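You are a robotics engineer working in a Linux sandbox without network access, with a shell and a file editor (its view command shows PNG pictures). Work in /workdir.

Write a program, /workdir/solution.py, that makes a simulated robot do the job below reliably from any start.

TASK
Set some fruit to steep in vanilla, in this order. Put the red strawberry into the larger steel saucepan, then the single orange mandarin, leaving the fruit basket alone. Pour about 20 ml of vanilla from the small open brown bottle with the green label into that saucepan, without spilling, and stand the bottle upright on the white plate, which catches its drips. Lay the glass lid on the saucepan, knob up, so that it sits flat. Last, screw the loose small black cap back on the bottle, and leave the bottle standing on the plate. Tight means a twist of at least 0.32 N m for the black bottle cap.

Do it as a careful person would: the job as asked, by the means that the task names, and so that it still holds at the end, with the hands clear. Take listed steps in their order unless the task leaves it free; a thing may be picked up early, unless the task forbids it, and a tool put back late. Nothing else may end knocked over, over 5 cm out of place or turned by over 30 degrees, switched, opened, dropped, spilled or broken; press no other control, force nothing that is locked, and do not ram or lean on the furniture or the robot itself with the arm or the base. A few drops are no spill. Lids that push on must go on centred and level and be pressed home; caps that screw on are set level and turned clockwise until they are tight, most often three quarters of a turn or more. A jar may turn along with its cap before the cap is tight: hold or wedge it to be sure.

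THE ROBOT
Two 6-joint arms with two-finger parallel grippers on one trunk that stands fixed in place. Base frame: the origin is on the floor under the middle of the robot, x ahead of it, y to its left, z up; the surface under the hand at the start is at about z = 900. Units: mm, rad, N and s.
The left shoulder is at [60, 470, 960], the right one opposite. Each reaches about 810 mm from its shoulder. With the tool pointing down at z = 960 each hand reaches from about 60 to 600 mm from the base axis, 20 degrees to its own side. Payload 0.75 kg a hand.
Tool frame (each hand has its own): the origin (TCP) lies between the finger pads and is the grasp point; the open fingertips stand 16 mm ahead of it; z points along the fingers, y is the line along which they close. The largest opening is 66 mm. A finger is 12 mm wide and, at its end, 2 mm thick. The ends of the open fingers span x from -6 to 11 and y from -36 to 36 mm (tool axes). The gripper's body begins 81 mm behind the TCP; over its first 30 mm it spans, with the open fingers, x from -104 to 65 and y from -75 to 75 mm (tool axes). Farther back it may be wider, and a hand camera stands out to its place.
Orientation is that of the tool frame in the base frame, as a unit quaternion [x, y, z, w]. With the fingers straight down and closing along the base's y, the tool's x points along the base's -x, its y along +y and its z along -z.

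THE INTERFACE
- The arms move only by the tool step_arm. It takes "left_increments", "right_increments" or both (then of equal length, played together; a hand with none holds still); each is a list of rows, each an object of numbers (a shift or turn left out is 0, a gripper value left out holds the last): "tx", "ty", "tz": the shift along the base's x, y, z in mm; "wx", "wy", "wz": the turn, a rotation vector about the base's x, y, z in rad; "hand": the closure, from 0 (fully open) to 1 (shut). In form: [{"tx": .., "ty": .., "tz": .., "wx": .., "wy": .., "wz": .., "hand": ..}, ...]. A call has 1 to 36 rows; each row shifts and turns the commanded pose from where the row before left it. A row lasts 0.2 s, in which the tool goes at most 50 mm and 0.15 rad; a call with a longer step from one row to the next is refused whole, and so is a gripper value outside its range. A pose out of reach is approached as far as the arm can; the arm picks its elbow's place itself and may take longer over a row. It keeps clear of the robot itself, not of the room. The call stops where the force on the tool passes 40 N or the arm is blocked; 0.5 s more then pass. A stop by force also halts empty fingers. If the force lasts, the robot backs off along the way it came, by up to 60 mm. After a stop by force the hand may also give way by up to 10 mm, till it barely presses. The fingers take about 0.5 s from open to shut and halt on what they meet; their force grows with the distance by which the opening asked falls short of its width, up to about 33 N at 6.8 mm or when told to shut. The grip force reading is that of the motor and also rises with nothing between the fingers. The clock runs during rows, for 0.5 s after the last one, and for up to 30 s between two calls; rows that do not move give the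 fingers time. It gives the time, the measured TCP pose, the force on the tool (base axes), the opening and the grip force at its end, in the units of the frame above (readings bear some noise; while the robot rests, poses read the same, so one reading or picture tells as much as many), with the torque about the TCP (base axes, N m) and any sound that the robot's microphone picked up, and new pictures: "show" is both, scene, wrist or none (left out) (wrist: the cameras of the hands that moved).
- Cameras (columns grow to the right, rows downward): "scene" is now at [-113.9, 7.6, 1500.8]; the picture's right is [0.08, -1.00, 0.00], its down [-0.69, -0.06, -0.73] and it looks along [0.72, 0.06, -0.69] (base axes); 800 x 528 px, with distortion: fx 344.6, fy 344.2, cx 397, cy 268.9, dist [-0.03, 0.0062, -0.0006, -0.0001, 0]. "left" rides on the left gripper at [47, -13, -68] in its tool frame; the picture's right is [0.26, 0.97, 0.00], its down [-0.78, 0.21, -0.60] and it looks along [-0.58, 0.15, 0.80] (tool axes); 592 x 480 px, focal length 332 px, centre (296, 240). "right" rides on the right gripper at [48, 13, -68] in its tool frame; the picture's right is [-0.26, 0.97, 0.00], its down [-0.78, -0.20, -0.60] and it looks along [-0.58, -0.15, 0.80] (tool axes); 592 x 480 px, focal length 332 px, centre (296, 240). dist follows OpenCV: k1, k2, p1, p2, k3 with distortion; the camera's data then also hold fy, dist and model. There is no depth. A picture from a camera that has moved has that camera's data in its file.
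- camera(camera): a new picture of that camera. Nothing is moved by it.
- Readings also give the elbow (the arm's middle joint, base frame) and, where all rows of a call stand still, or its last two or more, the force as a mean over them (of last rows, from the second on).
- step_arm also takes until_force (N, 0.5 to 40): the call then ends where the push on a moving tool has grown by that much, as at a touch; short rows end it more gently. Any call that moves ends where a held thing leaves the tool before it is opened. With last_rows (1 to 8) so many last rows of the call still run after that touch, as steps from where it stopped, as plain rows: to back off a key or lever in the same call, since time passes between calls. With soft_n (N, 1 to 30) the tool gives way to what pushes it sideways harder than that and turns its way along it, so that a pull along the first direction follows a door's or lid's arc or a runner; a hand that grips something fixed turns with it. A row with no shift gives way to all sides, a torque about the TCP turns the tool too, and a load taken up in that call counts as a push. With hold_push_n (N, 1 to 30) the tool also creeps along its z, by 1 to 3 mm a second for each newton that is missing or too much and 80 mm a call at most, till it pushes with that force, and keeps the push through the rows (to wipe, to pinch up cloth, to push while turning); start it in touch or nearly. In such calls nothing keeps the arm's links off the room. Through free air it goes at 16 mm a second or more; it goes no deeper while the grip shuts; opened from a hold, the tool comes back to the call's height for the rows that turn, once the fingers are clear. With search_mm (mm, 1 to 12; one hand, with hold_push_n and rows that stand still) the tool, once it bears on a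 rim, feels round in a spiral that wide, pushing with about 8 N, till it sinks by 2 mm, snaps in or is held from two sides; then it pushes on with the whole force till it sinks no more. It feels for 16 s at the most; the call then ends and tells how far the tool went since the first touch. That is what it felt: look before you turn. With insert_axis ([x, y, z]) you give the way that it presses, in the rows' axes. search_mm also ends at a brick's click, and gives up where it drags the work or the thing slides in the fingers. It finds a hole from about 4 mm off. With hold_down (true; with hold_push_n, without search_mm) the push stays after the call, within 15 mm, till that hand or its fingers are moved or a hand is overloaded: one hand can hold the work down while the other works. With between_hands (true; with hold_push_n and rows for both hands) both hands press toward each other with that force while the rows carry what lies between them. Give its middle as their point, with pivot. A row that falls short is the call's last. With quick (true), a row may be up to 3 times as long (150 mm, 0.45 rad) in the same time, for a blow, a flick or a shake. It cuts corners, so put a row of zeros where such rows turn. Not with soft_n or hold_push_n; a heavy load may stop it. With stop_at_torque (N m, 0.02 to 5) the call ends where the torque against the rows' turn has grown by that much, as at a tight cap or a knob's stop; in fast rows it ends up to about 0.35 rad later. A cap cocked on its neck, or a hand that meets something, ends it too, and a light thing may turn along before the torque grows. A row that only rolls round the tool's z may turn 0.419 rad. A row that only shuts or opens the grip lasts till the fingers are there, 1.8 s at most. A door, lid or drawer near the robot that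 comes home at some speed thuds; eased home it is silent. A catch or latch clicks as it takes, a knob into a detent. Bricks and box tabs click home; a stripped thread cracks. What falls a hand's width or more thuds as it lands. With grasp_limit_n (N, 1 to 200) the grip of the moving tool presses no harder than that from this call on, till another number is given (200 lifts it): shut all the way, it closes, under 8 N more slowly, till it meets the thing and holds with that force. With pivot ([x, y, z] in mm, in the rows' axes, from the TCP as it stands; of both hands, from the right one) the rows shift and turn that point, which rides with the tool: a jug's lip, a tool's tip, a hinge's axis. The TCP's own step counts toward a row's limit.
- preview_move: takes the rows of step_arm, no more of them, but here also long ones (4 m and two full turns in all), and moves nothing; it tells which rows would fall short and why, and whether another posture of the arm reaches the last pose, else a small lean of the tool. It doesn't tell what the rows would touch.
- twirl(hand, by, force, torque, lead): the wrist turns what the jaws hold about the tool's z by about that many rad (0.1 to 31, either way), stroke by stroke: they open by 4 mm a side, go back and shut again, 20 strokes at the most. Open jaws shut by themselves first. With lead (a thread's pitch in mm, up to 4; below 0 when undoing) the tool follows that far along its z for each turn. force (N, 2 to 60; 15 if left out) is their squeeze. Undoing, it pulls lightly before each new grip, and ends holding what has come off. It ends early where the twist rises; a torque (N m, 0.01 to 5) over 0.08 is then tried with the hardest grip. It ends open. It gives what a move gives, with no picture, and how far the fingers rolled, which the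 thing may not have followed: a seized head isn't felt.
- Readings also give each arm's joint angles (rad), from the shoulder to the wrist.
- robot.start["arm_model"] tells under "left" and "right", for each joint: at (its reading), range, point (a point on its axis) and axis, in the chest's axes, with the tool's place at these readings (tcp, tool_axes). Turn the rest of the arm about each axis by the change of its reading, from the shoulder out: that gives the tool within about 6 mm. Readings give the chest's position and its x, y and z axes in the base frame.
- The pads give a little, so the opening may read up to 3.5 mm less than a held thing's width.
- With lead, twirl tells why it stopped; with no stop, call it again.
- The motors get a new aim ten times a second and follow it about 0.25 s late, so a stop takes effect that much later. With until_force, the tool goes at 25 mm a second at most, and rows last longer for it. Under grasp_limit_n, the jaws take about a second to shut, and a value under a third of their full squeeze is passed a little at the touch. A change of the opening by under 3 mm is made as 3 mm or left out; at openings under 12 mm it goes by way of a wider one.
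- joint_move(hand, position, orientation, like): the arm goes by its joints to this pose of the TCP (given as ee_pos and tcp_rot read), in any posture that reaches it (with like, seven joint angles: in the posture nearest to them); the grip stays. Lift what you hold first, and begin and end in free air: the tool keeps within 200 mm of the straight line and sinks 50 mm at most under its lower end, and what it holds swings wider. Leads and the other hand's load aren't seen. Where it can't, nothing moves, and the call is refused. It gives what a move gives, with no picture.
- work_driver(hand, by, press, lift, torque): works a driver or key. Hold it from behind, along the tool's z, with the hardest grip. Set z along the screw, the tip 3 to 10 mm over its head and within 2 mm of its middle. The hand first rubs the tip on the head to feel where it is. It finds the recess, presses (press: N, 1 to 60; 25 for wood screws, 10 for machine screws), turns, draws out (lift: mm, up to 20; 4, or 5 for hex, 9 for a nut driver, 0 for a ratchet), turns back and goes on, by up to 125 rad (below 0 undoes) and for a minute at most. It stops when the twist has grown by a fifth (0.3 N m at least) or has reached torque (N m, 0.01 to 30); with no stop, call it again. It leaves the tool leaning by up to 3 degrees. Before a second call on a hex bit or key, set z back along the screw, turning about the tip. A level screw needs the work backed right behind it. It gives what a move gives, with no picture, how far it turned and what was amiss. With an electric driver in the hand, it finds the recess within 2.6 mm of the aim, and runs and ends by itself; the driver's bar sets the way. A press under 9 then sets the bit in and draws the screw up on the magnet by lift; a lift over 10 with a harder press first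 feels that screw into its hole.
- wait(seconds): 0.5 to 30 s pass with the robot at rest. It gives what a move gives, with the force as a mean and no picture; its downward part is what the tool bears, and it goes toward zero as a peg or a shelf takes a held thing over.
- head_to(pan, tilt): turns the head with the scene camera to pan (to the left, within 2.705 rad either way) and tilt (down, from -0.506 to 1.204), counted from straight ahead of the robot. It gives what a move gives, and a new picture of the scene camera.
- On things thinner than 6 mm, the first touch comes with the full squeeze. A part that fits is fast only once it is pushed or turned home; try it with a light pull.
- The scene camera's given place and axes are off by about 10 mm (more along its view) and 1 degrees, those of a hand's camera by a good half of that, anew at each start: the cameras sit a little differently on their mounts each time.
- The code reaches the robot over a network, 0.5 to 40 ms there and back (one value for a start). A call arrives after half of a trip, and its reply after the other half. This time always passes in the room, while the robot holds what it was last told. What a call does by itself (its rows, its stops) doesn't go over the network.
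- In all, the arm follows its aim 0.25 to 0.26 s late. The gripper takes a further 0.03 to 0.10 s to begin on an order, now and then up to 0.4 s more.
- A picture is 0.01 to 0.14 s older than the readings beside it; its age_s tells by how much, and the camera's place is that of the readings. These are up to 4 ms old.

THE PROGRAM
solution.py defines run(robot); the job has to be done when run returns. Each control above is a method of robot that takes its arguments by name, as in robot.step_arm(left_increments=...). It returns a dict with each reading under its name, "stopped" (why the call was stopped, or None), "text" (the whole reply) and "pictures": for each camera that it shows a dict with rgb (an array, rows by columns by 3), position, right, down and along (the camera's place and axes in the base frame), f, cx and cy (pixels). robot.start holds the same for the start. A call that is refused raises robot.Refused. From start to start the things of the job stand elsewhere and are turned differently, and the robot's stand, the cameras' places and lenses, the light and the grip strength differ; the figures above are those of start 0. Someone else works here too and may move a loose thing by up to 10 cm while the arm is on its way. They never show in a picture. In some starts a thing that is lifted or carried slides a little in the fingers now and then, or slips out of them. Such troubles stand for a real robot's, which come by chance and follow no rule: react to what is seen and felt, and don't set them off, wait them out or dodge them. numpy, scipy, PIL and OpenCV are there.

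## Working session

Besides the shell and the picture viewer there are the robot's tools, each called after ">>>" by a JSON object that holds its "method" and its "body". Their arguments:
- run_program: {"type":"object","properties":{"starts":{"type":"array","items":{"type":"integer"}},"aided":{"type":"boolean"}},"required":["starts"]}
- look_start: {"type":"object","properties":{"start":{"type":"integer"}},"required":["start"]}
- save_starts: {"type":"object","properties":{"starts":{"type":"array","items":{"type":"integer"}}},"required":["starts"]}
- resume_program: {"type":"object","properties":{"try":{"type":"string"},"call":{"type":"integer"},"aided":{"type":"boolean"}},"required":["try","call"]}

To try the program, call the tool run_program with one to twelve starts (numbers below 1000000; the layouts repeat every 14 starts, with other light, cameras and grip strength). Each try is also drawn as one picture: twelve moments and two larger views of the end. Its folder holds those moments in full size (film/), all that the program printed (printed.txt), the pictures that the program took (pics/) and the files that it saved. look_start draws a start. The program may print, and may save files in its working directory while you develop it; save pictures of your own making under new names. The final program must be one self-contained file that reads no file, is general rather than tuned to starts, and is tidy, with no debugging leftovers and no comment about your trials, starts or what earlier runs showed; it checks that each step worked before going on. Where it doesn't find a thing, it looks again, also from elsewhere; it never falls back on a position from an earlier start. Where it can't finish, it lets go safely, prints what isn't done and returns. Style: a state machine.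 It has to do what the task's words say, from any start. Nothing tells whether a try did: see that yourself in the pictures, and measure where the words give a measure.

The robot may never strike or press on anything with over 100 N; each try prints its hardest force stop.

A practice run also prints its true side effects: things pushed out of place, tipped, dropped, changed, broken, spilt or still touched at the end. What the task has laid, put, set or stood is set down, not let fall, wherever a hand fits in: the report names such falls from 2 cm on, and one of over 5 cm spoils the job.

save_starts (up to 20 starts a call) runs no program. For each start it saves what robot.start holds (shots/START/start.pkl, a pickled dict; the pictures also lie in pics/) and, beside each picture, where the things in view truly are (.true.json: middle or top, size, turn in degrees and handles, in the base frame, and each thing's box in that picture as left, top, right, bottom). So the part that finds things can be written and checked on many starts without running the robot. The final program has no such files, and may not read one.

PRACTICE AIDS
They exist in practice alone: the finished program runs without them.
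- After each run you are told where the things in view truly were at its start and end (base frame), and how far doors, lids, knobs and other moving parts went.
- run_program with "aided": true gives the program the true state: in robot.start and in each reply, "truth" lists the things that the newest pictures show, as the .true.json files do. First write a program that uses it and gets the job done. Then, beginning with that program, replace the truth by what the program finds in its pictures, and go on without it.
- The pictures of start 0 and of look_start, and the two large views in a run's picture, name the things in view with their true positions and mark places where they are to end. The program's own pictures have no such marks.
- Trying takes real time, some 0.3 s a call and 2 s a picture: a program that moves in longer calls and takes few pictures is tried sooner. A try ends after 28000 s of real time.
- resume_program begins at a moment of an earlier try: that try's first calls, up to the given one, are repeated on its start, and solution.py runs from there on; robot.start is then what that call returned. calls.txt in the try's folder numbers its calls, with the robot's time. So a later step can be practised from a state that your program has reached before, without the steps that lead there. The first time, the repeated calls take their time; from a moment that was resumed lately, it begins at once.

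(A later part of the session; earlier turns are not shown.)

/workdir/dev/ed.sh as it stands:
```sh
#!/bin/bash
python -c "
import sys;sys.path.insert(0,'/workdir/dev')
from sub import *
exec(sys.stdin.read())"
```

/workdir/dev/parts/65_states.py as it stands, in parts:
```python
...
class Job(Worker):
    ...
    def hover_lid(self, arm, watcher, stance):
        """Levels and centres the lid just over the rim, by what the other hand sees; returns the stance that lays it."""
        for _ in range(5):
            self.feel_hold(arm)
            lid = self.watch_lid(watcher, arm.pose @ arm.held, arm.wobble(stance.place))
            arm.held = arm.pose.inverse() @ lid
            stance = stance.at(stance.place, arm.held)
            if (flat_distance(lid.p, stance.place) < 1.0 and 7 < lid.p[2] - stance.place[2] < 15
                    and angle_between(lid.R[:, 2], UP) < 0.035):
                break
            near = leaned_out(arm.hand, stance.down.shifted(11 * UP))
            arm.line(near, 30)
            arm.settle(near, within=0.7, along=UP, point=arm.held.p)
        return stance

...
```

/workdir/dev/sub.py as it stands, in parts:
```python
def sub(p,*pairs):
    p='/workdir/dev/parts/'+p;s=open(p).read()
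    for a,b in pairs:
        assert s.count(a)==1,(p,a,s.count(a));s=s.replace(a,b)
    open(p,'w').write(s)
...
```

>>> {"method": "run_program", "body": {"starts": [105,109,53,54,55,57,58,60,62,65], "aided": true}}

```text
start 105: the program ran to its end; ended at 527 s after 304 calls; force stops 0; side effects: none; picture: runs/057_start105/film.png
truly, at the start (base frame, mm): strawberry middle [330.0, -232.0, 922.0], turned 114.0 degrees; saucepan middle [698.0, 15.0, 949.0], turned -1.0 degrees; mandarin middle [556.0, 245.0, 923.0], turned 94.0 degrees; vanilla extract bottle middle [470.0, -316.0, 962.0], turned 145.0 degrees; side plate middle [377.0, -18.0, 910.0], turned 177.0 degrees; saucepan lid middle [400.0, 228.0, 929.0], turned -4.0 degrees; silicone spatula middle [430.0, 500.0, 906.0], turned -90.0 degrees; hob power key middle [644.0, 505.0, 903.0], slid to -0.0 (shut 0.0, open 2.0); ramekin middle [650.0, -410.0, 923.0], turned -90.0 degrees; hob plus key middle [644.0, 542.0, 903.0], slid to -0.0 (shut 0.0, open 2.0); hob minus key middle [644.0, 570.0, 903.0], slid to -0.0 (shut 0.0, open 2.0); back right ring key middle [644.0, 607.0, 903.0], slid to -0.0 (shut 0.0, open 2.0)
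truly, at the end (base frame, mm): strawberry middle [618.0, 7.0, 921.0], turned -77.0 degrees; saucepan middle [657.0, 26.0, 949.0], turned -6.0 degrees; mandarin middle [568.0, 40.0, 928.0], turned 78.0 degrees; vanilla extract bottle middle [378.0, -17.0, 968.0], turned 166.0 degrees; side plate middle [376.0, -18.0, 910.0], turned 177.0 degrees; saucepan lid middle [575.0, 35.0, 1015.0], turned 86.0 degrees; silicone spatula middle [430.0, 500.0, 906.0], turned -90.0 degrees; ramekin middle [650.0, -410.0, 923.0], turned -90.0 degrees; black bottle cap middle [378.0, -17.0, 1025.0], turned -171.0 degrees; top baking drawer middle [495.0, 365.0, 756.0], slid to 0.0 (shut 0.0, open 380.0); whisk middle [730.0, -290.0, 927.0], turned 3.0 degrees
truly, parts that move: hob power key slides from 0 (shut) to 2 (open) mm: -0 at the start, -0 to -0 on the way, -0 at the end; hob plus key slides from 0 (shut) to 2 (open) mm: -0 at the start, -0 to -0 on the way, -0 at the end; hob minus key slides from 0 (shut) to 2 (open) mm: -0 at the start, -0 to -0 on the way, -0 at the end; back right ring key slides from 0 (shut) to 2 (open) mm: -0 at the start, -0 to -0 on the way, -0 at the end; top baking drawer slides from 0 (shut) to 380 (open) mm: 0 at the start, 0 to 0 on the way, 0 at the end; dial turns from 0 (shut) to 355 (open) degrees: 0 at the start, 0 to 0 on the way, 0 at the end; front right ring key slides from 0 (shut) to 2 (open) mm: -0 at the start, -0 to -0 on the way, -0 at the end; second baking drawer slides from 0 (shut) to 380 (open) mm: 0 at the start, 0 to 0 on the way, 0 at the end
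Done, with about 0 ml poured.
sim 527 s, real 560 s

start 109: the program ran to its end; ended at 541 s after 336 calls; force stops 0; side effects: none; picture: runs/057_start109/film.png
truly, at the start (base frame, mm): strawberry middle [315.0, -209.0, 922.0], turned 55.0 degrees; saucepan middle [692.0, 95.0, 949.0], turned 3.0 degrees; mandarin middle [568.0, 267.0, 923.0], turned 99.0 degrees; vanilla extract bottle middle [443.0, -152.0, 962.0], turned 158.0 degrees; side plate middle [374.0, 5.0, 910.0], turned -178.0 degrees; saucepan lid middle [403.0, 299.0, 929.0], turned 174.0 degrees; silicone spatula middle [430.0, 550.0, 906.0], turned -90.0 degrees; hob power key middle [644.0, 555.0, 903.0], slid to -0.0 (shut 0.0, open 2.0); ramekin middle [650.0, -360.0, 923.0], turned -90.0 degrees; hob plus key middle [644.0, 592.0, 903.0], slid to -0.0 (shut 0.0, open 2.0)
truly, at the end (base frame, mm): strawberry middle [643.0, 58.0, 927.0], turned 95.0 degrees; saucepan middle [680.0, 94.0, 949.0], turned -2.0 degrees; mandarin middle [607.0, 90.0, 928.0], turned 81.0 degrees; vanilla extract bottle middle [373.0, 3.0, 968.0], turned 166.0 degrees; side plate middle [374.0, 4.0, 910.0], turned -178.0 degrees; saucepan lid middle [596.0, 96.0, 1015.0], turned 140.0 degrees; silicone spatula middle [430.0, 550.0, 906.0], turned -90.0 degrees; ramekin middle [650.0, -360.0, 923.0], turned -90.0 degrees; top baking drawer middle [495.0, 415.0, 756.0], slid to 0.0 (shut 0.0, open 380.0); black bottle cap middle [373.0, 3.0, 1025.0], turned -94.0 degrees; measuring cup middle [704.0, 303.0, 928.0], turned -125.0 degrees
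truly, parts that move: hob power key slides from 0 (shut) to 2 (open) mm: -0 at the start, -0 to -0 on the way, -0 at the end; hob plus key slides from 0 (shut) to 2 (open) mm: -0 at the start, -0 to -0 on the way, -0 at the end; top baking drawer slides from 0 (shut) to 380 (open) mm: 0 at the start, 0 to 0 on the way, 0 at the end; dial turns from 0 (shut) to 355 (open) degrees: 0 at the start, 0 to 0 on the way, 0 at the end; hob minus key slides from 0 (shut) to 2 (open) mm: -0 at the start, -0 to -0 on the way, -0 at the end; second baking drawer slides from 0 (shut) to 380 (open) mm: 0 at the start, 0 to 0 on the way, 0 at the end; back right ring key slides from 0 (shut) to 2 (open) mm: -0 at the start, -0 to -0 on the way, -0 at the end
Done, with about 0 ml poured.
sim 541 s, real 600 s

start 53: the program ran to its end; ended at 558 s after 347 calls; force stops 0; side effects: none; picture: runs/057_start53/film.png
truly, at the start (base frame, mm): strawberry middle [315.0, -209.0, 922.0], turned 55.0 degrees; saucepan middle [692.0, 95.0, 949.0], turned 3.0 degrees; mandarin middle [568.0, 267.0, 923.0], turned 99.0 degrees; vanilla extract bottle middle [443.0, -152.0, 962.0], turned 158.0 degrees; side plate middle [374.0, 5.0, 910.0], turned -178.0 degrees; saucepan lid middle [403.0, 299.0, 929.0], turned 174.0 degrees; silicone spatula middle [430.0, 550.0, 906.0], turned -90.0 degrees; hob power key middle [644.0, 555.0, 903.0], slid to -0.0 (shut 0.0, open 2.0); ramekin middle [650.0, -360.0, 923.0], turned -90.0 degrees; hob plus key middle [644.0, 592.0, 903.0], slid to -0.0 (shut 0.0, open 2.0)
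truly, at the end (base frame, mm): strawberry middle [643.0, 57.0, 927.0], turned 99.0 degrees; saucepan middle [678.0, 92.0, 949.0], turned -1.0 degrees; mandarin middle [606.0, 86.0, 928.0], turned 79.0 degrees; vanilla extract bottle middle [373.0, 4.0, 968.0], turned 165.0 degrees; side plate middle [374.0, 5.0, 910.0], turned -179.0 degrees; saucepan lid middle [595.0, 93.0, 1016.0], turned -117.0 degrees; silicone spatula middle [430.0, 550.0, 906.0], turned -90.0 degrees; ramekin middle [650.0, -360.0, 923.0], turned -90.0 degrees; top baking drawer middle [495.0, 415.0, 756.0], slid to 0.0 (shut 0.0, open 380.0); black bottle cap middle [373.0, 4.0, 1025.0], turned -104.0 degrees; measuring cup middle [704.0, 303.0, 928.0], turned -125.0 degrees
truly, parts that move: hob power key slides from 0 (shut) to 2 (open) mm: -0 at the start, -0 to -0 on the way, -0 at the end; hob plus key slides from 0 (shut) to 2 (open) mm: -0 at the start, -0 to -0 on the way, -0 at the end; top baking drawer slides from 0 (shut) to 380 (open) mm: 0 at the start, 0 to 0 on the way, 0 at the end; dial turns from 0 (shut) to 355 (open) degrees: 0 at the start, 0 to 0 on the way, 0 at the end; back right ring key slides from 0 (shut) to 2 (open) mm: -0 at the start, -0 to -0 on the way, -0 at the end; second baking drawer slides from 0 (shut) to 380 (open) mm: 0 at the start, 0 to 0 on the way, 0 at the end
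take_lid: the left arm was stopped: stopped in row 7 (left hand): the held thing left the tool; the commanded pose is now the measured one
Done, with about 0 ml poured.
sim 558 s, real 599 s

start 54: the program ran to its end; ended at 587 s after 361 calls; force stops 1, the hardest at 40 N; side effects: none; picture: runs/057_start54/film.png
truly, at the start (base frame, mm): strawberry middle [412.0, -211.0, 922.0], turned -156.0 degrees; saucepan middle [693.0, 30.0, 949.0], turned 0.0 degrees; mandarin middle [551.0, 203.0, 923.0], turned 80.0 degrees; vanilla extract bottle middle [480.0, -210.0, 962.0], turned 73.0 degrees; side plate middle [371.0, -1.0, 910.0], turned 94.0 degrees; saucepan lid middle [376.0, 243.0, 929.0], turned -5.0 degrees; silicone spatula middle [430.0, 500.0, 906.0], turned -90.0 degrees; black bottle cap middle [367.0, 51.0, 914.0], turned 94.0 degrees
truly, at the end (base frame, mm): strawberry middle [626.0, 30.0, 927.0], turned -83.0 degrees; saucepan middle [653.0, 40.0, 949.0], turned -4.0 degrees; mandarin middle [577.0, 39.0, 928.0], turned 82.0 degrees; vanilla extract bottle middle [371.0, -2.0, 968.0], turned 89.0 degrees; side plate middle [371.0, -1.0, 910.0], turned 94.0 degrees; saucepan lid middle [571.0, 47.0, 1016.0], turned -93.0 degrees; silicone spatula middle [430.0, 500.0, 906.0], turned -90.0 degrees; ramekin middle [650.0, -410.0, 923.0], turned -90.0 degrees; hob power key middle [644.0, 505.0, 903.0], slid to -0.0 (shut 0.0, open 2.0); hob minus key middle [644.0, 570.0, 903.0], slid to -0.0 (shut 0.0, open 2.0); whisk middle [730.0, -290.0, 927.0], turned 3.0 degrees; black bottle cap middle [371.0, -2.0, 1025.0], turned -105.0 degrees; top baking drawer middle [495.0, 365.0, 756.0], slid to 0.0 (shut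 0.0, open 380.0)
truly, parts that move: hob power key slides from 0 (shut) to 2 (open) mm: -0 at the start, -0 to -0 on the way, -0 at the end; hob plus key slides from 0 (shut) to 2 (open) mm: -0 at the start, -0 to -0 on the way, -0 at the end; top baking drawer slides from 0 (shut) to 380 (open) mm: 0 at the start, 0 to 0 on the way, 0 at the end; front right ring key slides from 0 (shut) to 2 (open) mm: -0 at the start, -0 to -0 on the way, -0 at the end; dial turns from 0 (shut) to 355 (open) degrees: 0 at the start, 0 to 0 on the way, 0 at the end; back left ring key slides from 0 (shut) to 2 (open) mm: -0 at the start, -0 to -0 on the way, -0 at the end; hob minus key slides from 0 (shut) to 2 (open) mm: -0 at the start, -0 to -0 on the way, -0 at the end; second baking drawer slides from 0 (shut) to 380 (open) mm: 0 at the start, 0 to 0 on the way, 0 at the end
take_lid: the lid is not where it was
Done, with about 0 ml poured.
sim 587 s, real 636 s

start 55: the program ran to its end; ended at 538 s after 314 calls; force stops 0; side effects: none; picture: runs/057_start55/film.png
truly, at the start (base frame, mm): strawberry middle [369.0, -250.0, 922.0], turned 127.0 degrees; saucepan middle [693.0, 80.0, 949.0], turned 0.0 degrees; mandarin middle [569.0, 277.0, 923.0], turned 92.0 degrees; vanilla extract bottle middle [414.0, -123.0, 962.0], turned 6.0 degrees; side plate middle [393.0, 65.0, 910.0], turned -175.0 degrees; saucepan lid middle [414.0, 305.0, 929.0], turned -179.0 degrees; silicone spatula middle [430.0, 550.0, 906.0], turned -90.0 degrees; hob power key middle [644.0, 555.0, 903.0], slid to -0.0 (shut 0.0, open 2.0); ramekin middle [650.0, -360.0, 923.0], turned -90.0 degrees; hob plus key middle [644.0, 592.0, 903.0], slid to -0.0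 (shut 0.0, open 2.0)
truly, at the end (base frame, mm): strawberry middle [647.0, 57.0, 927.0], turned 155.0 degrees; saucepan middle [678.0, 87.0, 949.0], turned -2.0 degrees; mandarin middle [608.0, 83.0, 928.0], turned 79.0 degrees; vanilla extract bottle middle [392.0, 66.0, 968.0], turned 52.0 degrees; side plate middle [393.0, 65.0, 910.0], turned -175.0 degrees; saucepan lid middle [596.0, 91.0, 1016.0], turned 153.0 degrees; silicone spatula middle [430.0, 550.0, 906.0], turned -90.0 degrees; black bottle cap middle [392.0, 66.0, 1025.0], turned -77.0 degrees; ramekin middle [650.0, -360.0, 923.0], turned -90.0 degrees; top baking drawer middle [495.0, 415.0, 756.0], slid to 0.0 (shut 0.0, open 380.0)
truly, parts that move: hob power key slides from 0 (shut) to 2 (open) mm: -0 at the start, -0 to -0 on the way, -0 at the end; hob plus key slides from 0 (shut) to 2 (open) mm: -0 at the start, -0 to -0 on the way, -0 at the end; top baking drawer slides from 0 (shut) to 380 (open) mm: 0 at the start, 0 to 0 on the way, 0 at the end; dial turns from 0 (shut) to 355 (open) degrees: 0 at the start, 0 to 0 on the way, 0 at the end; second baking drawer slides from 0 (shut) to 380 (open) mm: 0 at the start, 0 to 0 on the way, 0 at the end; hob minus key slides from 0 (shut) to 2 (open) mm: -0 at the start, -0 to -0 on the way, -0 at the end; back right ring key slides from 0 (shut) to 2 (open) mm: -0 at the start, -0 to -0 on the way, -0 at the end
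take_lid: the lid is not where it was
Done, with about 0 ml poured.
sim 538 s, real 570 s

start 57: the program ran to its end; ended at 489 s after 280 calls; force stops 0; side effects: mandarin was let fall 2 cm into its place; picture: runs/057_start57/film.png
truly, at the start (base frame, mm): strawberry middle [339.0, -162.0, 922.0], turned 32.0 degrees; saucepan middle [714.0, 128.0, 949.0], turned -7.0 degrees; mandarin middle [580.0, 300.0, 923.0], turned -90.0 degrees; vanilla extract bottle middle [408.0, -121.0, 962.0], turned 107.0 degrees; side plate middle [373.0, 76.0, 910.0], turned 176.0 degrees; saucepan lid middle [399.0, 334.0, 929.0], turned 1.0 degrees; black bottle cap middle [321.0, 80.0, 914.0], turned 176.0 degrees
truly, at the end (base frame, mm): strawberry middle [669.0, 183.0, 921.0], turned -101.0 degrees; saucepan middle [714.0, 128.0, 949.0], turned -7.0 degrees; mandarin middle [661.0, 98.0, 928.0], turned -108.0 degrees; vanilla extract bottle middle [374.0, 78.0, 968.0], turned 146.0 degrees; side plate middle [373.0, 76.0, 910.0], turned 176.0 degrees; saucepan lid middle [632.0, 138.0, 1015.0], turned 70.0 degrees; silicone spatula middle [430.0, 600.0, 906.0], turned -90.0 degrees; black bottle cap middle [374.0, 78.0, 1025.0], turned 26.0 degrees; ramekin middle [650.0, -310.0, 923.0], turned -90.0 degrees; hob power key middle [644.0, 605.0, 903.0], slid to -0.0 (shut 0.0, open 2.0); top baking drawer middle [495.0, 465.0, 756.0], slid to 0.0 (shut 0.0, open 380.0); measuring cup middle [704.0, 353.0, 928.0], turned -125.0 degrees
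truly, parts that move: hob power key slides from 0 (shut) to 2 (open) mm: -0 at the start, -0 to -0 on the way, -0 at the end; top baking drawer slides from 0 (shut) to 380 (open) mm: 0 at the start, 0 to 0 on the way, 0 at the end; hob plus key slides from 0 (shut) to 2 (open) mm: -0 at the start, -0 to -0 on the way, -0 at the end; dial turns from 0 (shut) to 355 (open) degrees: 0 at the start, 0 to 0 on the way, 0 at the end; hob minus key slides from 0 (shut) to 2 (open) mm: -0 at the start, -0 to -0 on the way, -0 at the end; back right ring key slides from 0 (shut) to 2 (open) mm: -0 at the start, -0 to -0 on the way, -0 at the end; second baking drawer slides from 0 (shut) to 380 (open) mm: 0 at the start, 0 to 0 on the way, 0 at the end
Done, with about 0 ml poured.
sim 489 s, real 505 s

start 58: the program ran to its end; ended at 545 s after 346 calls; force stops 0; side effects: none; picture: runs/057_start58/film.png
truly, at the start (base frame, mm): strawberry middle [374.0, 39.0, 922.0], turned -143.0 degrees; saucepan middle [693.0, 230.0, 949.0], turned 0.0 degrees; mandarin middle [556.0, 432.0, 923.0], turned -91.0 degrees; vanilla extract bottle middle [485.0, -83.0, 962.0], turned 14.0 degrees; side plate middle [395.0, 190.0, 910.0], turned -90.0 degrees; saucepan lid middle [420.0, 400.0, 929.0], turned -90.0 degrees; black bottle cap middle [395.0, 138.0, 914.0], turned -90.0 degrees; tea towel middle [520.0, -728.0, 903.0], its own corners [[345.0, -626.0, 901.0], [348.0, -631.0, 903.0], [354.0, -629.0, 904.0], [359.0, -629.0, 906.0]], 26% lying open
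truly, at the end (base frame, mm): strawberry middle [599.0, 220.0, 927.0], turned -113.0 degrees; saucepan middle [693.0, 230.0, 949.0], turned 0.0 degrees; mandarin middle [655.0, 210.0, 928.0], turned -112.0 degrees; vanilla extract bottle middle [395.0, 193.0, 968.0], turned 45.0 degrees; side plate middle [395.0, 190.0, 910.0], turned -90.0 degrees; saucepan lid middle [610.0, 230.0, 1015.0], turned -102.0 degrees; black bottle cap middle [395.0, 193.0, 1025.0], turned -49.0 degrees; silicone spatula middle [430.0, 700.0, 906.0], turned -90.0 degrees; tea towel middle [520.0, -728.0, 903.0], its own corners [[345.0, -626.0, 901.0], [348.0, -631.0, 903.0], [354.0, -629.0, 904.0], [359.0, -629.0, 906.0]], 26% lying open; ramekin middle [650.0, -210.0, 923.0], turned -90.0 degrees; measuring cup middle [704.0, 453.0, 928.0], turned -125.0 degrees
truly, parts that move: top baking drawer slides from 0 (shut) to 380 (open) mm: 0 at the start, 0 to 0 on the way, 0 at the end; dial turns from 0 (shut) to 355 (open) degrees: 0 at the start, 0 to 0 on the way, 0 at the end; second baking drawer slides from 0 (shut) to 380 (open) mm: 0 at the start, 0 to 0 on the way, 0 at the end; hob power key slides from 0 (shut) to 2 (open) mm: -0 at the start, -0 to -0 on the way, -0 at the end
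tighten_cap: the fingers have lost the cap
Done, with about 0 ml poured.
sim 545 s, real 580 s

start 60: the program ran to its end; ended at 577 s after 339 calls; force stops 0; side effects: none; picture: runs/057_start60/film.png
truly, at the start (base frame, mm): strawberry middle [427.0, -158.0, 922.0], turned -178.0 degrees; saucepan middle [693.0, 30.0, 949.0], turned 0.0 degrees; mandarin middle [580.0, 200.0, 923.0], turned -90.0 degrees; vanilla extract bottle middle [509.0, -198.0, 962.0], turned -155.0 degrees; side plate middle [395.0, -10.0, 910.0], turned -90.0 degrees; saucepan lid middle [441.0, 251.0, 929.0], turned 87.0 degrees; silicone spatula middle [430.0, 500.0, 906.0], turned -90.0 degrees; black bottle cap middle [395.0, -62.0, 914.0], turned -90.0 degrees
truly, at the end (base frame, mm): strawberry middle [630.0, 26.0, 925.0], turned -135.0 degrees; saucepan middle [661.0, 47.0, 949.0], turned -4.0 degrees; mandarin middle [580.0, 49.0, 928.0], turned -69.0 degrees; vanilla extract bottle middle [392.0, -11.0, 968.0], turned -133.0 degrees; side plate middle [395.0, -11.0, 910.0], turned -91.0 degrees; saucepan lid middle [578.0, 52.0, 1016.0], turned -9.0 degrees; silicone spatula middle [430.0, 500.0, 906.0], turned -90.0 degrees; ramekin middle [650.0, -410.0, 923.0], turned -90.0 degrees; hob power key middle [644.0, 505.0, 903.0], slid to -0.0 (shut 0.0, open 2.0); hob minus key middle [644.0, 570.0, 903.0], slid to -0.0 (shut 0.0, open 2.0); black bottle cap middle [392.0, -11.0, 1025.0], turned -97.0 degrees; whisk middle [730.0, -290.0, 927.0], turned 3.0 degrees; top baking drawer middle [495.0, 365.0, 756.0], slid to 0.0 (shut 0.0, open 380.0)
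truly, parts that move: hob power key slides from 0 (shut) to 2 (open) mm: -0 at the start, -0 to -0 on the way, -0 at the end; hob plus key slides from 0 (shut) to 2 (open) mm: -0 at the start, -0 to -0 on the way, -0 at the end; hob minus key slides from 0 (shut) to 2 (open) mm: -0 at the start, -0 to -0 on the way, -0 at the end; top baking drawer slides from 0 (shut) to 380 (open) mm: 0 at the start, 0 to 0 on the way, 0 at the end; dial turns from 0 (shut) to 355 (open) degrees: 0 at the start, 0 to 0 on the way, 0 at the end; back left ring key slides from 0 (shut) to 2 (open) mm: -0 at the start, -0 to -0 on the way, -0 at the end; front right ring key slides from 0 (shut) to 2 (open) mm: -0 at the start, -0 to -0 on the way, -0 at the end; back right ring key slides from 0 (shut) to 2 (open) mm: -0 at the start, -0 to -0 on the way, -0 at the end
take_fruit: the strawberry is not where it was
Done, with about 0 ml poured.
sim 577 s, real 614 s

start 62: the program ran to its end; ended at 565 s after 331 calls; force stops 4, the hardest at 40 N; side effects: none; picture: runs/057_start62/film.png
truly, at the start (base frame, mm): strawberry middle [356.0, -222.0, 922.0], turned -83.0 degrees; saucepan middle [693.0, 80.0, 949.0], turned 0.0 degrees; mandarin middle [555.0, 316.0, 923.0], turned -46.0 degrees; vanilla extract bottle middle [525.0, -216.0, 962.0], turned 75.0 degrees; side plate middle [360.0, 42.0, 910.0], turned 92.0 degrees; saucepan lid middle [387.0, 278.0, 929.0], turned -170.0 degrees; black bottle cap middle [358.0, 94.0, 914.0], turned 92.0 degrees
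truly, at the end (base frame, mm): strawberry middle [606.0, 112.0, 921.0], turned 49.0 degrees; saucepan middle [683.0, 84.0, 949.0], turned -2.0 degrees; mandarin middle [636.0, 55.0, 932.0], turned -77.0 degrees; vanilla extract bottle middle [359.0, 41.0, 968.0], turned 91.0 degrees; side plate middle [360.0, 42.0, 910.0], turned 92.0 degrees; saucepan lid middle [601.0, 86.0, 1016.0], turned 168.0 degrees; silicone spatula middle [430.0, 550.0, 906.0], turned -90.0 degrees; ramekin middle [650.0, -360.0, 923.0], turned -90.0 degrees; black bottle cap middle [359.0, 41.0, 1025.0], turned -89.0 degrees; top baking drawer middle [495.0, 415.0, 756.0], slid to 0.0 (shut 0.0, open 380.0); measuring cup middle [704.0, 303.0, 928.0], turned -125.0 degrees
truly, parts that move: top baking drawer slides from 0 (shut) to 380 (open) mm: 0 at the start, 0 to 0 on the way, 0 at the end; dial turns from 0 (shut) to 355 (open) degrees: 0 at the start, 0 to 0 on the way, 0 at the end; hob minus key slides from 0 (shut) to 2 (open) mm: -0 at the start, -0 to -0 on the way, -0 at the end; hob power key slides from 0 (shut) to 2 (open) mm: -0 at the start, -0 to -0 on the way, -0 at the end; hob plus key slides from 0 (shut) to 2 (open) mm: -0 at the start, -0 to -0 on the way, -0 at the end; second baking drawer slides from 0 (shut) to 380 (open) mm: 0 at the start, 0 to 0 on the way, 0 at the end
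Done, with about 0 ml poured.
sim 565 s, real 569 s

start 65: the program ran to its end; ended at 620 s after 355 calls; force stops 26, the hardest at 40 N; side effects: none; picture: runs/057_start65/film.png
truly, at the start (base frame, mm): strawberry middle [294.0, -306.0, 922.0], turned -5.0 degrees; saucepan middle [693.0, -20.0, 949.0], turned 0.0 degrees; mandarin middle [563.0, 222.0, 923.0], turned 162.0 degrees; vanilla extract bottle middle [545.0, -209.0, 962.0], turned -132.0 degrees; side plate middle [395.0, -60.0, 910.0], turned -90.0 degrees; saucepan lid middle [362.0, 186.0, 929.0], turned -171.0 degrees; silicone spatula middle [430.0, 450.0, 906.0], turned -90.0 degrees; ramekin middle [650.0, -460.0, 923.0], turned -90.0 degrees; hob power key middle [644.0, 455.0, 903.0], slid to -0.0 (shut 0.0, open 2.0); hob plus key middle [644.0, 492.0, 903.0], slid to -0.0 (shut 0.0, open 2.0); hob minus key middle [644.0, 520.0, 903.0], slid to -0.0 (shut 0.0, open 2.0); back right ring key middle [644.0, 557.0, 903.0], slid to -0.0 (shut 0.0, open 2.0); front right ring key middle [644.0, 583.0, 903.0], slid to -0.0 (shut 0.0, open 2.0); black bottle cap middle [395.0, -112.0, 914.0], turned -90.0 degrees; back left ring key middle [644.0, 609.0, 903.0], slid to -0.0 (shut 0.0, open 2.0)
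truly, at the end (base frame, mm): strawberry middle [584.0, -65.0, 920.0], turned -79.0 degrees; saucepan middle [662.0, -38.0, 949.0], turned 7.0 degrees; mandarin middle [619.0, -21.0, 928.0], turned 134.0 degrees; vanilla extract bottle middle [393.0, -61.0, 968.0], turned -150.0 degrees; side plate middle [395.0, -60.0, 910.0], turned -90.0 degrees; saucepan lid middle [581.0, -49.0, 1016.0], turned 163.0 degrees; silicone spatula middle [430.0, 450.0, 906.0], turned -90.0 degrees; hob power key middle [644.0, 455.0, 903.0], slid to -0.0 (shut 0.0, open 2.0); black bottle cap middle [393.0, -61.0, 1025.0], turned -96.0 degrees; ramekin middle [650.0, -460.0, 923.0], turned -90.0 degrees; hob plus key middle [644.0, 492.0, 903.0], slid to -0.0 (shut 0.0, open 2.0); hob minus key middle [644.0, 520.0, 903.0], slid to -0.0 (shut 0.0, open 2.0); back right ring key middle [644.0, 557.0, 903.0], slid to -0.0 (shut 0.0, open 2.0); front right ring key middle [644.0, 583.0, 903.0], slid to -0.0 (shut 0.0, open 2.0); back left ring key middle [644.0, 609.0, 903.0], slid to -0.0 (shut 0.0, open 2.0); whisk middle [730.0, -340.0, 927.0], turned 3.0 degrees
truly, parts that move: hob power key slides from 0 (shut) to 2 (open) mm: -0 at the start, -0 to -0 on the way, -0 at the end; hob plus key slides from 0 (shut) to 2 (open) mm: -0 at the start, -0 to -0 on the way, -0 at the end; hob minus key slides from 0 (shut) to 2 (open) mm: -0 at the start, -0 to -0 on the way, -0 at the end; back right ring key slides from 0 (shut) to 2 (open) mm: -0 at the start, -0 to -0 on the way, -0 at the end; front right ring key slides from 0 (shut) to 2 (open) mm: -0 at the start, -0 to -0 on the way, -0 at the end; back left ring key slides from 0 (shut) to 2 (open) mm: -0 at the start, -0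 to -0 on the way, -0 at the end; front left ring key slides from 0 (shut) to 2 (open) mm: -0 at the start, -0 to -0 on the way, -0 at the end; top baking drawer slides from 0 (shut) to 380 (open) mm: 0 at the start, 0 to 0 on the way, 0 at the end
lay_lid: the right arm was stopped: stopped in row 1 (right hand): the force on the tool passed its limit at 40 N (the readings are from after the stop); the commanded pose is now the measured one
Done, with about 0 ml poured.
sim 620 s, real 625 s
```

```bash
cd /workdir/dev; for s in 105 109 53 54 55 57 58 60 62 65; do echo "== $s"; grep -E "seating|stroke|TROUBLE tight|mouth" ../runs/057_start$s/log.txt | sed -E 's/.*stroke q5 ([-0-9.]+) w ([0-9.]+) twist [0-9.]+ -> ([-0-9.]+) cap-bottle \[([^]]*)\] tilts ([0-9]+) ([0-9]+) yaws ([-0-9.]+) ([-0-9.]+).*/S q\1 w\2 t\3 [\4] \5 \6 \7 \8/; s/.*seating (\[[^]]*\]) cap-bottle (\[[^]]*\]) tilts ([0-9]+) ([0-9]+).*/seat \1 \2 \3 \4/; s/ +/ /g' | awk '{a[NR]=$0} END{for(i=1;i<=NR;i++) if(i<=7||i>NR-2||a[i]~/TROU/) print a[i]}' | cut -c1-110; done
```

```text
== 105
[240 414] mouth [ 356.4 -49.7 1030. ] [0.8 2.1 0.9] 0.54 2.00 ([357.0, -48.0, 968.0], 1)
seat [ 1.5 -1. -0.5] [ 0. 3. 70.] 1 1
seat [ 0.5 -0.3 -10.8] [-1. 1. 60.] 1 1
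S q-0.05 w25.4 t0.03 [ 0. 1. 59.] 1 1 21.0 166.0
S q-0.04 w25.4 t0.08 [-1. 1. 58.] 1 1 -48.0 165.0
S q-0.05 w25.4 t0.03 [-1. 1. 58.] 2 1 -117.0 166.0
S q-0.08 w25.4 t0.57 [-1. 0. 57.] 1 1 -171.0 165.0
S q-0.06 w25.4 t0.58 [-1. 0. 57.] 1 1 -172.0 165.0
== 109
[238 409] mouth [ 351.6 -37.4 1030.2] [ 1.2 -1.9 0.5] 0.66 2.00 ([352.0, -32.0, 969.0], 4)
seat [ 0.2 -1.8 -0.7] [-3. -2. 70.] 5 4
seat [ -0.3 -1.3 -14.9] [-2. -3. 59.] 3 3
S q-1.56 w25.3 t-0.03 [-3. -3. 59.] 3 4 119.0 173.0
S q-1.54 w25.3 t0.04 [-3. -3. 59.] 3 4 118.0 173.0
S q-1.52 w25.3 t0.06 [-3. -3. 59.] 3 4 117.0 173.0
S q-1.51 w25.3 t0.05 [-3. -3. 59.] 3 4 116.0 173.0
S q-1.40 w25.3 t0.51 [-2. -2. 57.] 3 3 -94.0 166.0
S q-1.38 w25.3 t0.57 [-3. -2. 57.] 3 3 -95.0 166.0
== 53
[241 421] mouth [ 350.3 -36. 1031.1] [-0.1 -1.7 1.1] 0.64 2.00 ([351.0, -30.0, 969.0], 4)
seat [ 0.1 -0.4 -11.3] [-2. -2. 60.] 4 4
S q-1.55 w25.5 t0.06 [-2. -3. 59.] 3 4 111.0 173.0
S q-1.55 w25.5 t0.04 [-2. -2. 58.] 3 3 43.0 173.0
S q-1.55 w25.5 t-0.02 [-3. -2. 58.] 3 3 -25.0 173.0
S q-1.53 w25.5 t0.05 [-3. -2. 58.] 3 3 -25.0 173.0
S q-1.51 w25.5 t0.04 [-3. -2. 58.] 3 3 -27.0 173.0
S q-1.20 w25.5 t0.51 [-2. -3. 57.] 3 3 -104.0 165.0
S q-1.18 w25.5 t0.57 [-3. -2. 57.] 3 3 -105.0 165.0
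== 54
[235 424] mouth [ 346.6 39.2 1030.9] [-0.4 0.6 0.8] 0.54 2.00 ([348.0, 35.0, 969.0], 4)
seat [ 0.9 2.7 -0.6] [-4. 1. 70.] 5 4
seat [ -0.7 0.7 -16.1] [-1. 3. 59.] 3 3
S q2.80 w25.6 t0.09 [ 0. 1. 59.] 2 2 103.0 89.0
S q2.80 w25.4 t0.09 [-1. 2. 59.] 2 2 37.0 89.0
S q2.79 w25.2 t0.09 [ 0. 3. 57.] 2 3 -31.0 89.0
S q2.78 w25.6 t0.27 [-1. 2. 57.] 2 2 -97.0 89.0
S q1.73 w25.2 t0.48 [-2. 3. 57.] 4 4 -105.0 90.0
S q1.75 w25.2 t0.53 [-2. 3. 56.] 4 4 -105.0 90.0
== 55
[252 422] mouth [ 385.3 76.8 1030.5] [-0.3 0.8 1.4] 0.56 2.00 ([384.0, 75.0, 968.0], 1)
seat [ 0.7 -0.4 -10.2] [-1. 0. 60.] 1 1
S q2.65 w25.5 t0.07 [ 0. 0. 59.] 1 0 115.0 52.0
S q2.64 w25.5 t0.14 [ 0. 0. 58.] 1 0 47.0 52.0
S q2.65 w25.2 t0.10 [ 0. 0. 57.] 1 0 -21.0 52.0
S q2.63 w25.5 t0.39 [ 0. 0. 57.] 0 0 -78.0 52.0
S q2.65 w25.5 t0.51 [ 0. 0. 57.] 1 0 -78.0 52.0
S q2.66 w25.2 t0.53 [ 0. 0. 57.] 0 0 -79.0 52.0
== 57
[222 384] mouth [ 374.1 72.8 1029.1] [ 0.3 -0.7 0.7] 0.57 2.00 ([372.0, 77.0, 968.0], 1)
seat [ 0.1 -0.1 -9.2] [ 0. -1. 60.] 1 1
S q0.95 w25.4 t0.07 [ 0. -1. 59.] 1 1 -138.0 146.0
S q0.95 w25.4 t-0.00 [ 0. -1. 58.] 1 1 153.0 146.0
S q0.94 w25.7 t0.10 [ 0. -1. 58.] 1 1 84.0 146.0
S q0.91 w25.4 t0.73 [ 1. -1. 57.] 1 1 25.0 146.0
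S q0.93 w25.4 t0.72 [ 1. -1. 57.] 1 1 24.0 146.0
== 58
[205 351] mouth [ 394. 187.6 1031.1] [-1.2 0. 4. ] 0.62 2.00 ([396.0, 191.0, 971.0], 2)
seat [ 0.7 -0.1 -7. ] [-2. -1. 59.] 2 2
seat [ 0.9 0.8 -10.3] [-1. -1. 60.] 1 1
S q2.23 w25.5 t0.11 [-3. -2. 59.] 3 3 148.0 49.0
S q2.24 w24.2 t0.08 [-2. -1. 59.] 3 3 81.0 49.0
S q2.25 w23.9 t0.09 [-1. -1. 58.] 2 2 14.0 49.0
S q2.21 w23.7 t0.58 [-2. -2. 56.] 2 2 -46.0 49.0
[247 409] TROUBLE tighten_cap the fingers have lost the cap
S q0.61 w25.3 t0.41 [-1. -1. 57.] 2 2 -50.0 45.0
S q0.63 w25.3 t0.55 [-1. -1. 57.] 2 2 -50.0 45.0
== 60
[256 449] mouth [ 368.3 -44.3 1030.3] [-2.6 1.3 -2.1] 0.61 2.00 ([368.0, -43.0, 969.0], 3)
seat [ 1.4 0.1 -8. ] [-3. -3. 63.] 4 3
seat [ 0.9 0.4 -11.3] [-2. -3. 59.] 3 3
S q-1.54 w25.5 t0.09 [-2. -2. 59.] 3 3 114.0 -129.0
S q-1.55 w25.5 t0.13 [-2. -2. 58.] 3 2 45.0 -130.0
S q-1.54 w25.8 t0.10 [-2. -2. 57.] 3 3 -22.0 -130.0
S q-1.56 w25.5 t0.36 [-1. -1. 56.] 3 2 -89.0 -130.0
S q-1.34 w25.5 t0.50 [-2. -1. 57.] 2 2 -97.0 -133.0
S q-1.33 w25.5 t0.56 [-2. -1. 56.] 2 2 -98.0 -133.0
== 62
[254 443] mouth [ 345. 51.6 1029.9] [-1.7 -1.2 0.2] 0.45 2.00 ([352.0, 52.0, 968.0], 1)
seat [-0.3 1.1 -0.2] [ 0. -1. 70.] 2 1
seat [ -0.3 -0. -11.3] [-1. 0. 60.] 0 0
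S q2.74 w25.6 t0.07 [ 0. 0. 59.] 0 0 103.0 91.0
S q2.74 w25.6 t0.06 [ 1. -1. 58.] 0 0 35.0 91.0
S q2.74 w25.2 t0.06 [ 0. 0. 57.] 0 0 -33.0 91.0
S q2.72 w25.6 t0.41 [ 1. -1. 57.] 0 0 -90.0 91.0
S q2.82 w25.2 t0.52 [ 0. 0. 57.] 0 0 -90.0 91.0
S q2.83 w25.2 t0.53 [ 0. 0. 57.] 0 0 -90.0 91.0
== 65
[296 510] mouth [ 391. -72. 1031.] [-0. -1.1 2.3] 0.67 2.00 ([386.0, -71.0, 968.0], 0)
seat [ -0.6 -1. -11.8] [ 0. 0. 60.] 0 0
S q-1.40 w25.5 t0.08 [-1. -1. 59.] 1 1 106.0 -141.0
S q-1.40 w25.5 t-0.01 [ 0. -1. 58.] 0 0 38.0 -142.0
S q-1.41 w25.5 t0.10 [ 0. 0. 57.] 0 0 -29.0 -142.0
S q-1.44 w25.5 t0.61 [-1. 0. 57.] 0 0 -95.0 -149.0
S q-1.42 w25.5 t0.52 [-1. 0. 57.] 0 0 -96.0 -149.0
S q-1.40 w25.5 t0.54 [-1. 0. 57.] 0 0 -97.0 -149.0
```

```bash
cd /workdir/dev; grep -E "STOP|STATE|TROUBLE" ../runs/057_start65/log.txt | sed -E 's/the force on the tool.*spans/F spans/; s/ rss.*//' | awk '{printf "%s | ", $0} END{print ""}' | cut -c1-2600; grep -n "def play" -A42 parts/50_arms.py; grep -n "def plan_watch" -A32 parts/55_plans.py
```

```text
[0 0] STATE calibrate | [16 21] STATE survey | [43 61] STATE draw_pan | [59 113] STATE draw_pan | [62 117] STATE take_fruit | [75 137] STATE lower_fruit | [85 153] STOP stopped in row 5 (right hand): F spans [593, 506] | [88 165] STATE take_fruit | [110 199] STATE take_fruit | [124 221] STATE lower_fruit | [135 235] STOP stopped in row 3 (right hand): F spans [594, 504] | [136 237] STOP stopped in row 4 (right hand): F spans [593, 504] | [137 238] STOP stopped in row 4 (right hand): F spans [592, 504] | [138 239] STOP stopped in row 4 (right hand): F spans [590, 504] | [139 240] STOP stopped in row 4 (right hand): F spans [588, 504] | [140 242] STOP stopped in row 5 (right hand): F spans [583, 504] | [143 251] STATE take_bottle | [156 272] STATE pour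 | [171 296] STATE stand_bottle | [183 319] STATE take_lid | [202 349] STATE lay_lid | [205 355] STOP stopped in row 11 (right hand): F spans [602, 503] | [206 357] STOP stopped in row 7 (right hand): F spans [601, 503] | [207 359] STOP stopped in row 9 (right hand): F spans [597, 503] | [208 359] STOP stopped in row 1 (right hand): F spans [594, 503] | [208 359] TROUBLE lay_lid the right arm was stopped: stopped in row 1 (right hand): the force on the tool passed its limit at 40 N (the readings are from after the stop); the commanded pose is now the measured one | [208 359] STATE recover | [210 362] STOP stopped in row 4 (right hand): F spans [594, 502] | [211 364] STOP stopped in row 9 (right hand): F spans [596, 502] | [212 366] STATE lay_lid | [214 369] STOP stopped in row 9 (right hand): F spans [596, 502] | [215 371] STOP stopped in row 6 (right hand): F spans [598, 502] | [223 389] STOP stopped in row 5 (right hand): F spans [594, 593] | [224 391] STOP stopped in row 7 (right hand): F spans [594, 593] | [225 393] STOP stopped in row 6 (right hand): F spans [591, 593] | [226 394] STOP stopped in row 5 (right hand): F spans [592, 593] | [227 395] STOP stopped in row 4 (right hand): F spans [592, 593] | [228 396] STOP stopped in row 5 (right hand): F spans [592, 593] | [229 398] STOP stopped in row 4 (right hand): F spans [591, 593] | [230 399] STOP stopped in row 4 (right hand): F spans [588, 593] | [231 400] STOP stopped in row 4 (right hand): F spans [584, 593] | [232 402] STOP stopped in row 4 (right hand): F spans [582, 593] | [233 403] STOP stopped in row 5 (right hand): F spans [581, 593] | [257 430] STATE take_cap | [271 458] STATE hold_bottle | [290 497] STATE seat_cap | [305 520] STATE tighten_cap | [336 571] STATE leave_bottle | [343 586] STATE inspect | [346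 595] STATE await_calm | 
163:    def play(self, path, still=1, by_turns=False, **options):
164-        """Moves through the path of joint angles; returns why the move was stopped, or None."""
165-        first = self.joints
166-        rows, way = self.rows_along(path, by_turns)
167-        rows += [{}] * still
168-        stopped = self.send(rows, **options)
169-        if stopped:
170-            return stopped
171-        band = dead_band(self.hand, self.joints)
172-        farthest_back = (np.vstack([first, path]) * way).min(0)
173-        freed = self.joints * way - farthest_back > 0.002
174-        self.wound = np.where(freed, way * band, np.clip(self.wound + path[-1] - self.joints, -band, band))
175-        return None
176-
177-    def stairs(self, path):
178-        """The path with shoulder and elbow taking turns, whichever raises the hand first."""
179-        steps = [self.joints]
180-        for index, q in enumerate(path):
181-            change = (q - steps[-1])[1:3]
182-            if change.prod() < 0 and min(q[2], steps[-1][2]) < 1.15:
183-                if np.abs(change * [2, 1]).max() < 0.05 and index < len(path) - 1:
184-                    continue
185-                steps.append(np.where(np.arange(6) == 1 + change.argmax(), steps[-1], q))
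186-            steps.append(q)
187-        return np.array(steps[1:])
188-
189-    def move(self, path):
190-        """Plays a path. An outstretched arm is often stopped by its own friction: it then goes on,
191-        with shoulder and elbow taking turns, for as long as that gets it further."""
192-        path, in_vain, least_gap = np.array(path), 0, np.inf
193-        stopped = self.play(path)
194-        while stopped:
195-            gaps = np.abs(path - self.joints).sum(1)
196-            ahead = np.abs(np.diff(path[gaps.argmin():], axis=0)).sum() + gaps.min()
197-            in_vain = in_vain + 1 if ahead > least_gap - 0.01 else 0
198-            if "force" not in stopped or span(self.hand, self.pose) < 530 or in_vain > 2:
199-                raise Trouble(f"the {self.hand} arm was stopped: {stopped}")
200-            if gaps[-1] < 0.03:
201-                return
202-            path, least_gap = path[min(gaps.argmin() + 1, len(path) - 1):], min(ahead, least_gap)
203-            stopped = self.play(self.stairs(path), by_turns=True)
204-
205-    def rows_for(self, goal, speed):
279:def plan_watch(hand, pan, points, swept, blockers):
280-    """The pose from which the idle hand sees most of the points, clear of what the other one sweeps."""
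281-    swept, own, best = cKDTree(swept), hand_skin(hand, MAX_OPENING), (0.0, None)
282-    for short in (70, 100, 130, 170, 220):
283-        for side in (0, -0.1, 0.1, -0.2, 0.2):
284-            pose = overhead(hand, pan, short, side)
285-            if strain(hand, pose) is None or swept.query(pose.place(own), distance_upper_bound=60)[0].min() < 55:
286-                continue
287-            camera = pose @ NOMINAL_MOUNT[hand]
288-            seen = camera.local(points)
289-            shown = (np.all(np.abs(seen[:, :2]) < seen[:, 2:] * [0.85, 0.68], 1)
290-                     & ((points[:, 2] > pan[2] + PAN_HEIGHT) | over_pan_wall(pan, camera.p, points))
291-                     & unblocked(camera.p, points, np.vstack([blockers, pose.place(own[:2 * len(FINGER_SKIN)])])))
292-            merit = shown.mean() * np.cos(angle_between(camera.p - pan, UP))
293-            best = max(best, (merit, pose), key=lambda option: option[0])
294-    if best[1] is None:
295-        raise Trouble("there is no place from which to watch the pan")
296-    return best[1]
297-
298-
299-def with_thing(room, name, place):
300-    """The room as it would be with the thing at this place (None: gone)."""
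301-    other = Room()
302-    other.places = {key: value for key, value in {**room.places, name: place}.items() if value is not None}
303-    return other
304-
305-
306-def plan_standing(room, hand, held, like):
307-    """The stance that stands the bottle on the plate where it leaves room to take the cap."""
308-    plate, options = room.places["plate"], []
309-    spots = [spot for spot in room.free_spots("bottle") if room.on_plate(spot)]
310-    for spot in sorted(spots, key=lambda spot: flat_distance(spot, plate) / 4
311-                       - min(flat_distance(spot, room.places["cap"]), 100))[:6]:
```

```bash
cd /workdir/dev; for s in 105 109 53 54 55 57 58 60 62 65; do echo "== $s"; grep -E "lid seen|lowered lid" ../runs/057_start$s/log.txt | sed -E 's/.*lid seen/ /; s/\(\[.*\], ([0-9]+)\)/t\1/; s/.*lowered lid.*/L/; s/ +/ /g' | tr '\n' '|' | cut -c1-520; echo; done
```

```text
== 105
 [ 3.2 4.2 107.4] [ 1.2 -0.8 0. ] 0.74 0.62 t1| [-0.4 -1. 96.8] [-0. 0.2 0. ] 0.75 0.62 t1| [ -0.2 -0.4 100.2] [ 0.3 -0.6 0. ] 0.70 0.61 t0|L| [ 0.1 0.2 86.6] [-0. 0.1 0. ] 0.73 0.62 t1| [-0.2 0.1 85.8] [ 0.3 -0.5 0. ] 0.81 0.80 t0|

== 109
 [ -1. 0.5 112. ] [0.4 0.3 0. ] 0.85 0.42 t0| [ 0.1 -0.4 94.2] [-0.9 0.4 0. ] 0.90 0.46 t0| [-0.5 -0.1 98.7] [-0.2 0.1 0. ] 0.87 0.45 t0|L| [ 0.7 -0.5 84.5] [-0.7 -0.4 0. ] 0.94 0.48 t0| [ 0.4 -0.2 85.1] [0. 0.2 0. ] 0.85 0.66 t0|

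== 53
 [ 4.1 6.3 103.8] [ 1.9 -0.6 0. ] 0.85 0.64 t2| [ 0.4 -0.3 96.4] [0.5 0.1 0. ] 0.75 0.62 t1|L| [ 0.5 -1. 85.9] [-0.2 -0.2 0. ] 0.87 0.63 t0| [ 0.2 -0.9 85.9] [-0.2 -0.4 0. ] 0.91 0.79 t0|

== 54
 [ -0.6 -0.5 101.9] [0.1 0.4 0. ] 0.88 0.62 t1|L| [ 1.5 -0.4 87. ] [ 0.1 -0.9 0. ] 0.85 0.62 t0| [ 1.5 -0.1 86.8] [ 0.3 -0.7 0. ] 0.84 0.91 t0|

== 55
 [ -1.8 -3.2 106.7] [-0.8 0.2 0. ] 0.72 0.48 t1| [ 0.7 0.4 98. ] [-0.3 0.1 0. ] 0.73 0.50 t1|L| [ 0.6 -0.8 87.2] [-0.5 -0.7 0. ] 0.65 0.54 t1| [ 1.4 0.2 86.8] [ 0.4 -0.1 0. ] 0.61 0.75 t0|

== 57
 [ 0.8 3.9 98.6] [2. 0.3 0. ] 0.79 0.65 t2| [-1. 0.3 99.8] [0.2 0.4 0. ] 0.85 0.65 t1| [-0.2 -1.2 98.6] [-0.3 -0.1 0. ] 0.83 0.63 t0| [-0.2 0.4 98.3] [ 0.2 -0.1 0. ] 0.85 0.64 t1|L| [ 1.1 -0.2 85.2] [-0.2 -0.6 0. ] 0.87 0.64 t0| [ 1. -0.4 85.6] [ 0.3 -0.1 0. ] 0.87 0.92 t0|

== 58
 [ -0. 1.4 103.1] [ 0.6 -0.2 0. ] 0.77 0.76 t0| [ 1.3 -0.5 99. ] [-0.4 -0.5 0. ] 0.76 0.78 t1| [-0.9 -0.2 99.1] [-0.2 0.1 0. ] 0.75 0.79 t1|L| [ 0.3 -0.6 86.7] [-0.1 0.2 0. ] 0.80 0.83 t0| [ 0.3 -0.3 86.1] [0.4 0.3 0. ] 0.80 0.99 t0|

== 60
 [ -3.7 1.5 101.9] [-0.6 0.5 0. ] 0.86 0.60 t1| [-0.8 0.3 94.8] [0. 0.4 0. ] 0.87 0.59 t1|L| [ 1. -1.3 92.2] [ 0. -0.3 0. ] 0.78 0.60 t1| [ 0.5 -1.7 92.1] [ 0.2 -0.7 0. ] 0.76 0.61 t1| [ 0.4 0.3 97. ] [-0.4 0.6 0. ] 0.86 0.62 t2|L| [ 0.7 -1.3 86.7] [0.1 0.1 0. ] 0.82 0.59 t1| [ 0.7 -1.1 85.6] [-0.1 -0.2 0. ] 0.87 0.90 t0|

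== 62
 [-3.5 -0.6 98.5] [0.1 0. 0. ] 0.82 0.56 t1| [ 1.9 0.9 100. ] [ 0.1 -0.2 0. ] 0.81 0.54 t1| [-0.1 1.2 90.7] [0.7 0.4 0. ] 0.82 0.57 t1| [-0.3 -0.1 95.7] [0.7 0.3 0. ] 0.85 0.55 t1|L| [ 1.1 -1.4 87.4] [-0.3 -0.2 0. ] 0.82 0.59 t1| [ 1.5 -1.3 86.1] [-0. -0.4 0. ] 0.87 0.87 t0|

== 65
 [ -0.9 -3.5 102.5] [0. 1.1 0. ] 0.73 0.58 t2| [-1.6 2. 97.4] [ 0.3 -0. 0. ] 0.80 0.59 t0| [-1.2 0.4 95.6] [-0. 0.1 0. ] 0.80 0.59 t1| [ -0.5 0.7 100.2] [-0.4 -0.3 0. ] 0.70 0.58 t1|L| [ 0.9 0.2 89. ] [ 0.6 -0.3 0. ] 0.78 0.58 t0| [ 1.5 -0.2 87. ] [-0. -0.8 0. ] 0.79 0.79 t0|
```

```bash
cd /workdir/dev; python final.py; cp ../solution.py final_v2.py; wc -l ../solution.py; grep -n "note(" ../solution.py | head; python -c "
import ast;ast.parse(open('/workdir/solution.py').read())"
```

```text
unused: []
undefined: []
2600 lines; too long: [2315]
2599 ../solution.py
```

```bash
cd /workdir/dev; sed -n 2315p ../solution.py; ./ed.sh <<'E'
sub('65_states.py',('"""Levels and centres the lid just over the rim, by what the other hand sees; returns the stance that lays it."""','"""Levels and centres the lid just over the rim, as the other hand sees it; returns the stance to lay it."""'))
E
python final.py; cp ../solution.py final_v2.py
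```

```text
        """Levels and centres the lid just over the rim, by what the other hand sees; returns the stance that lays it."""
unused: []
undefined: []
2600 lines; too long: []
```

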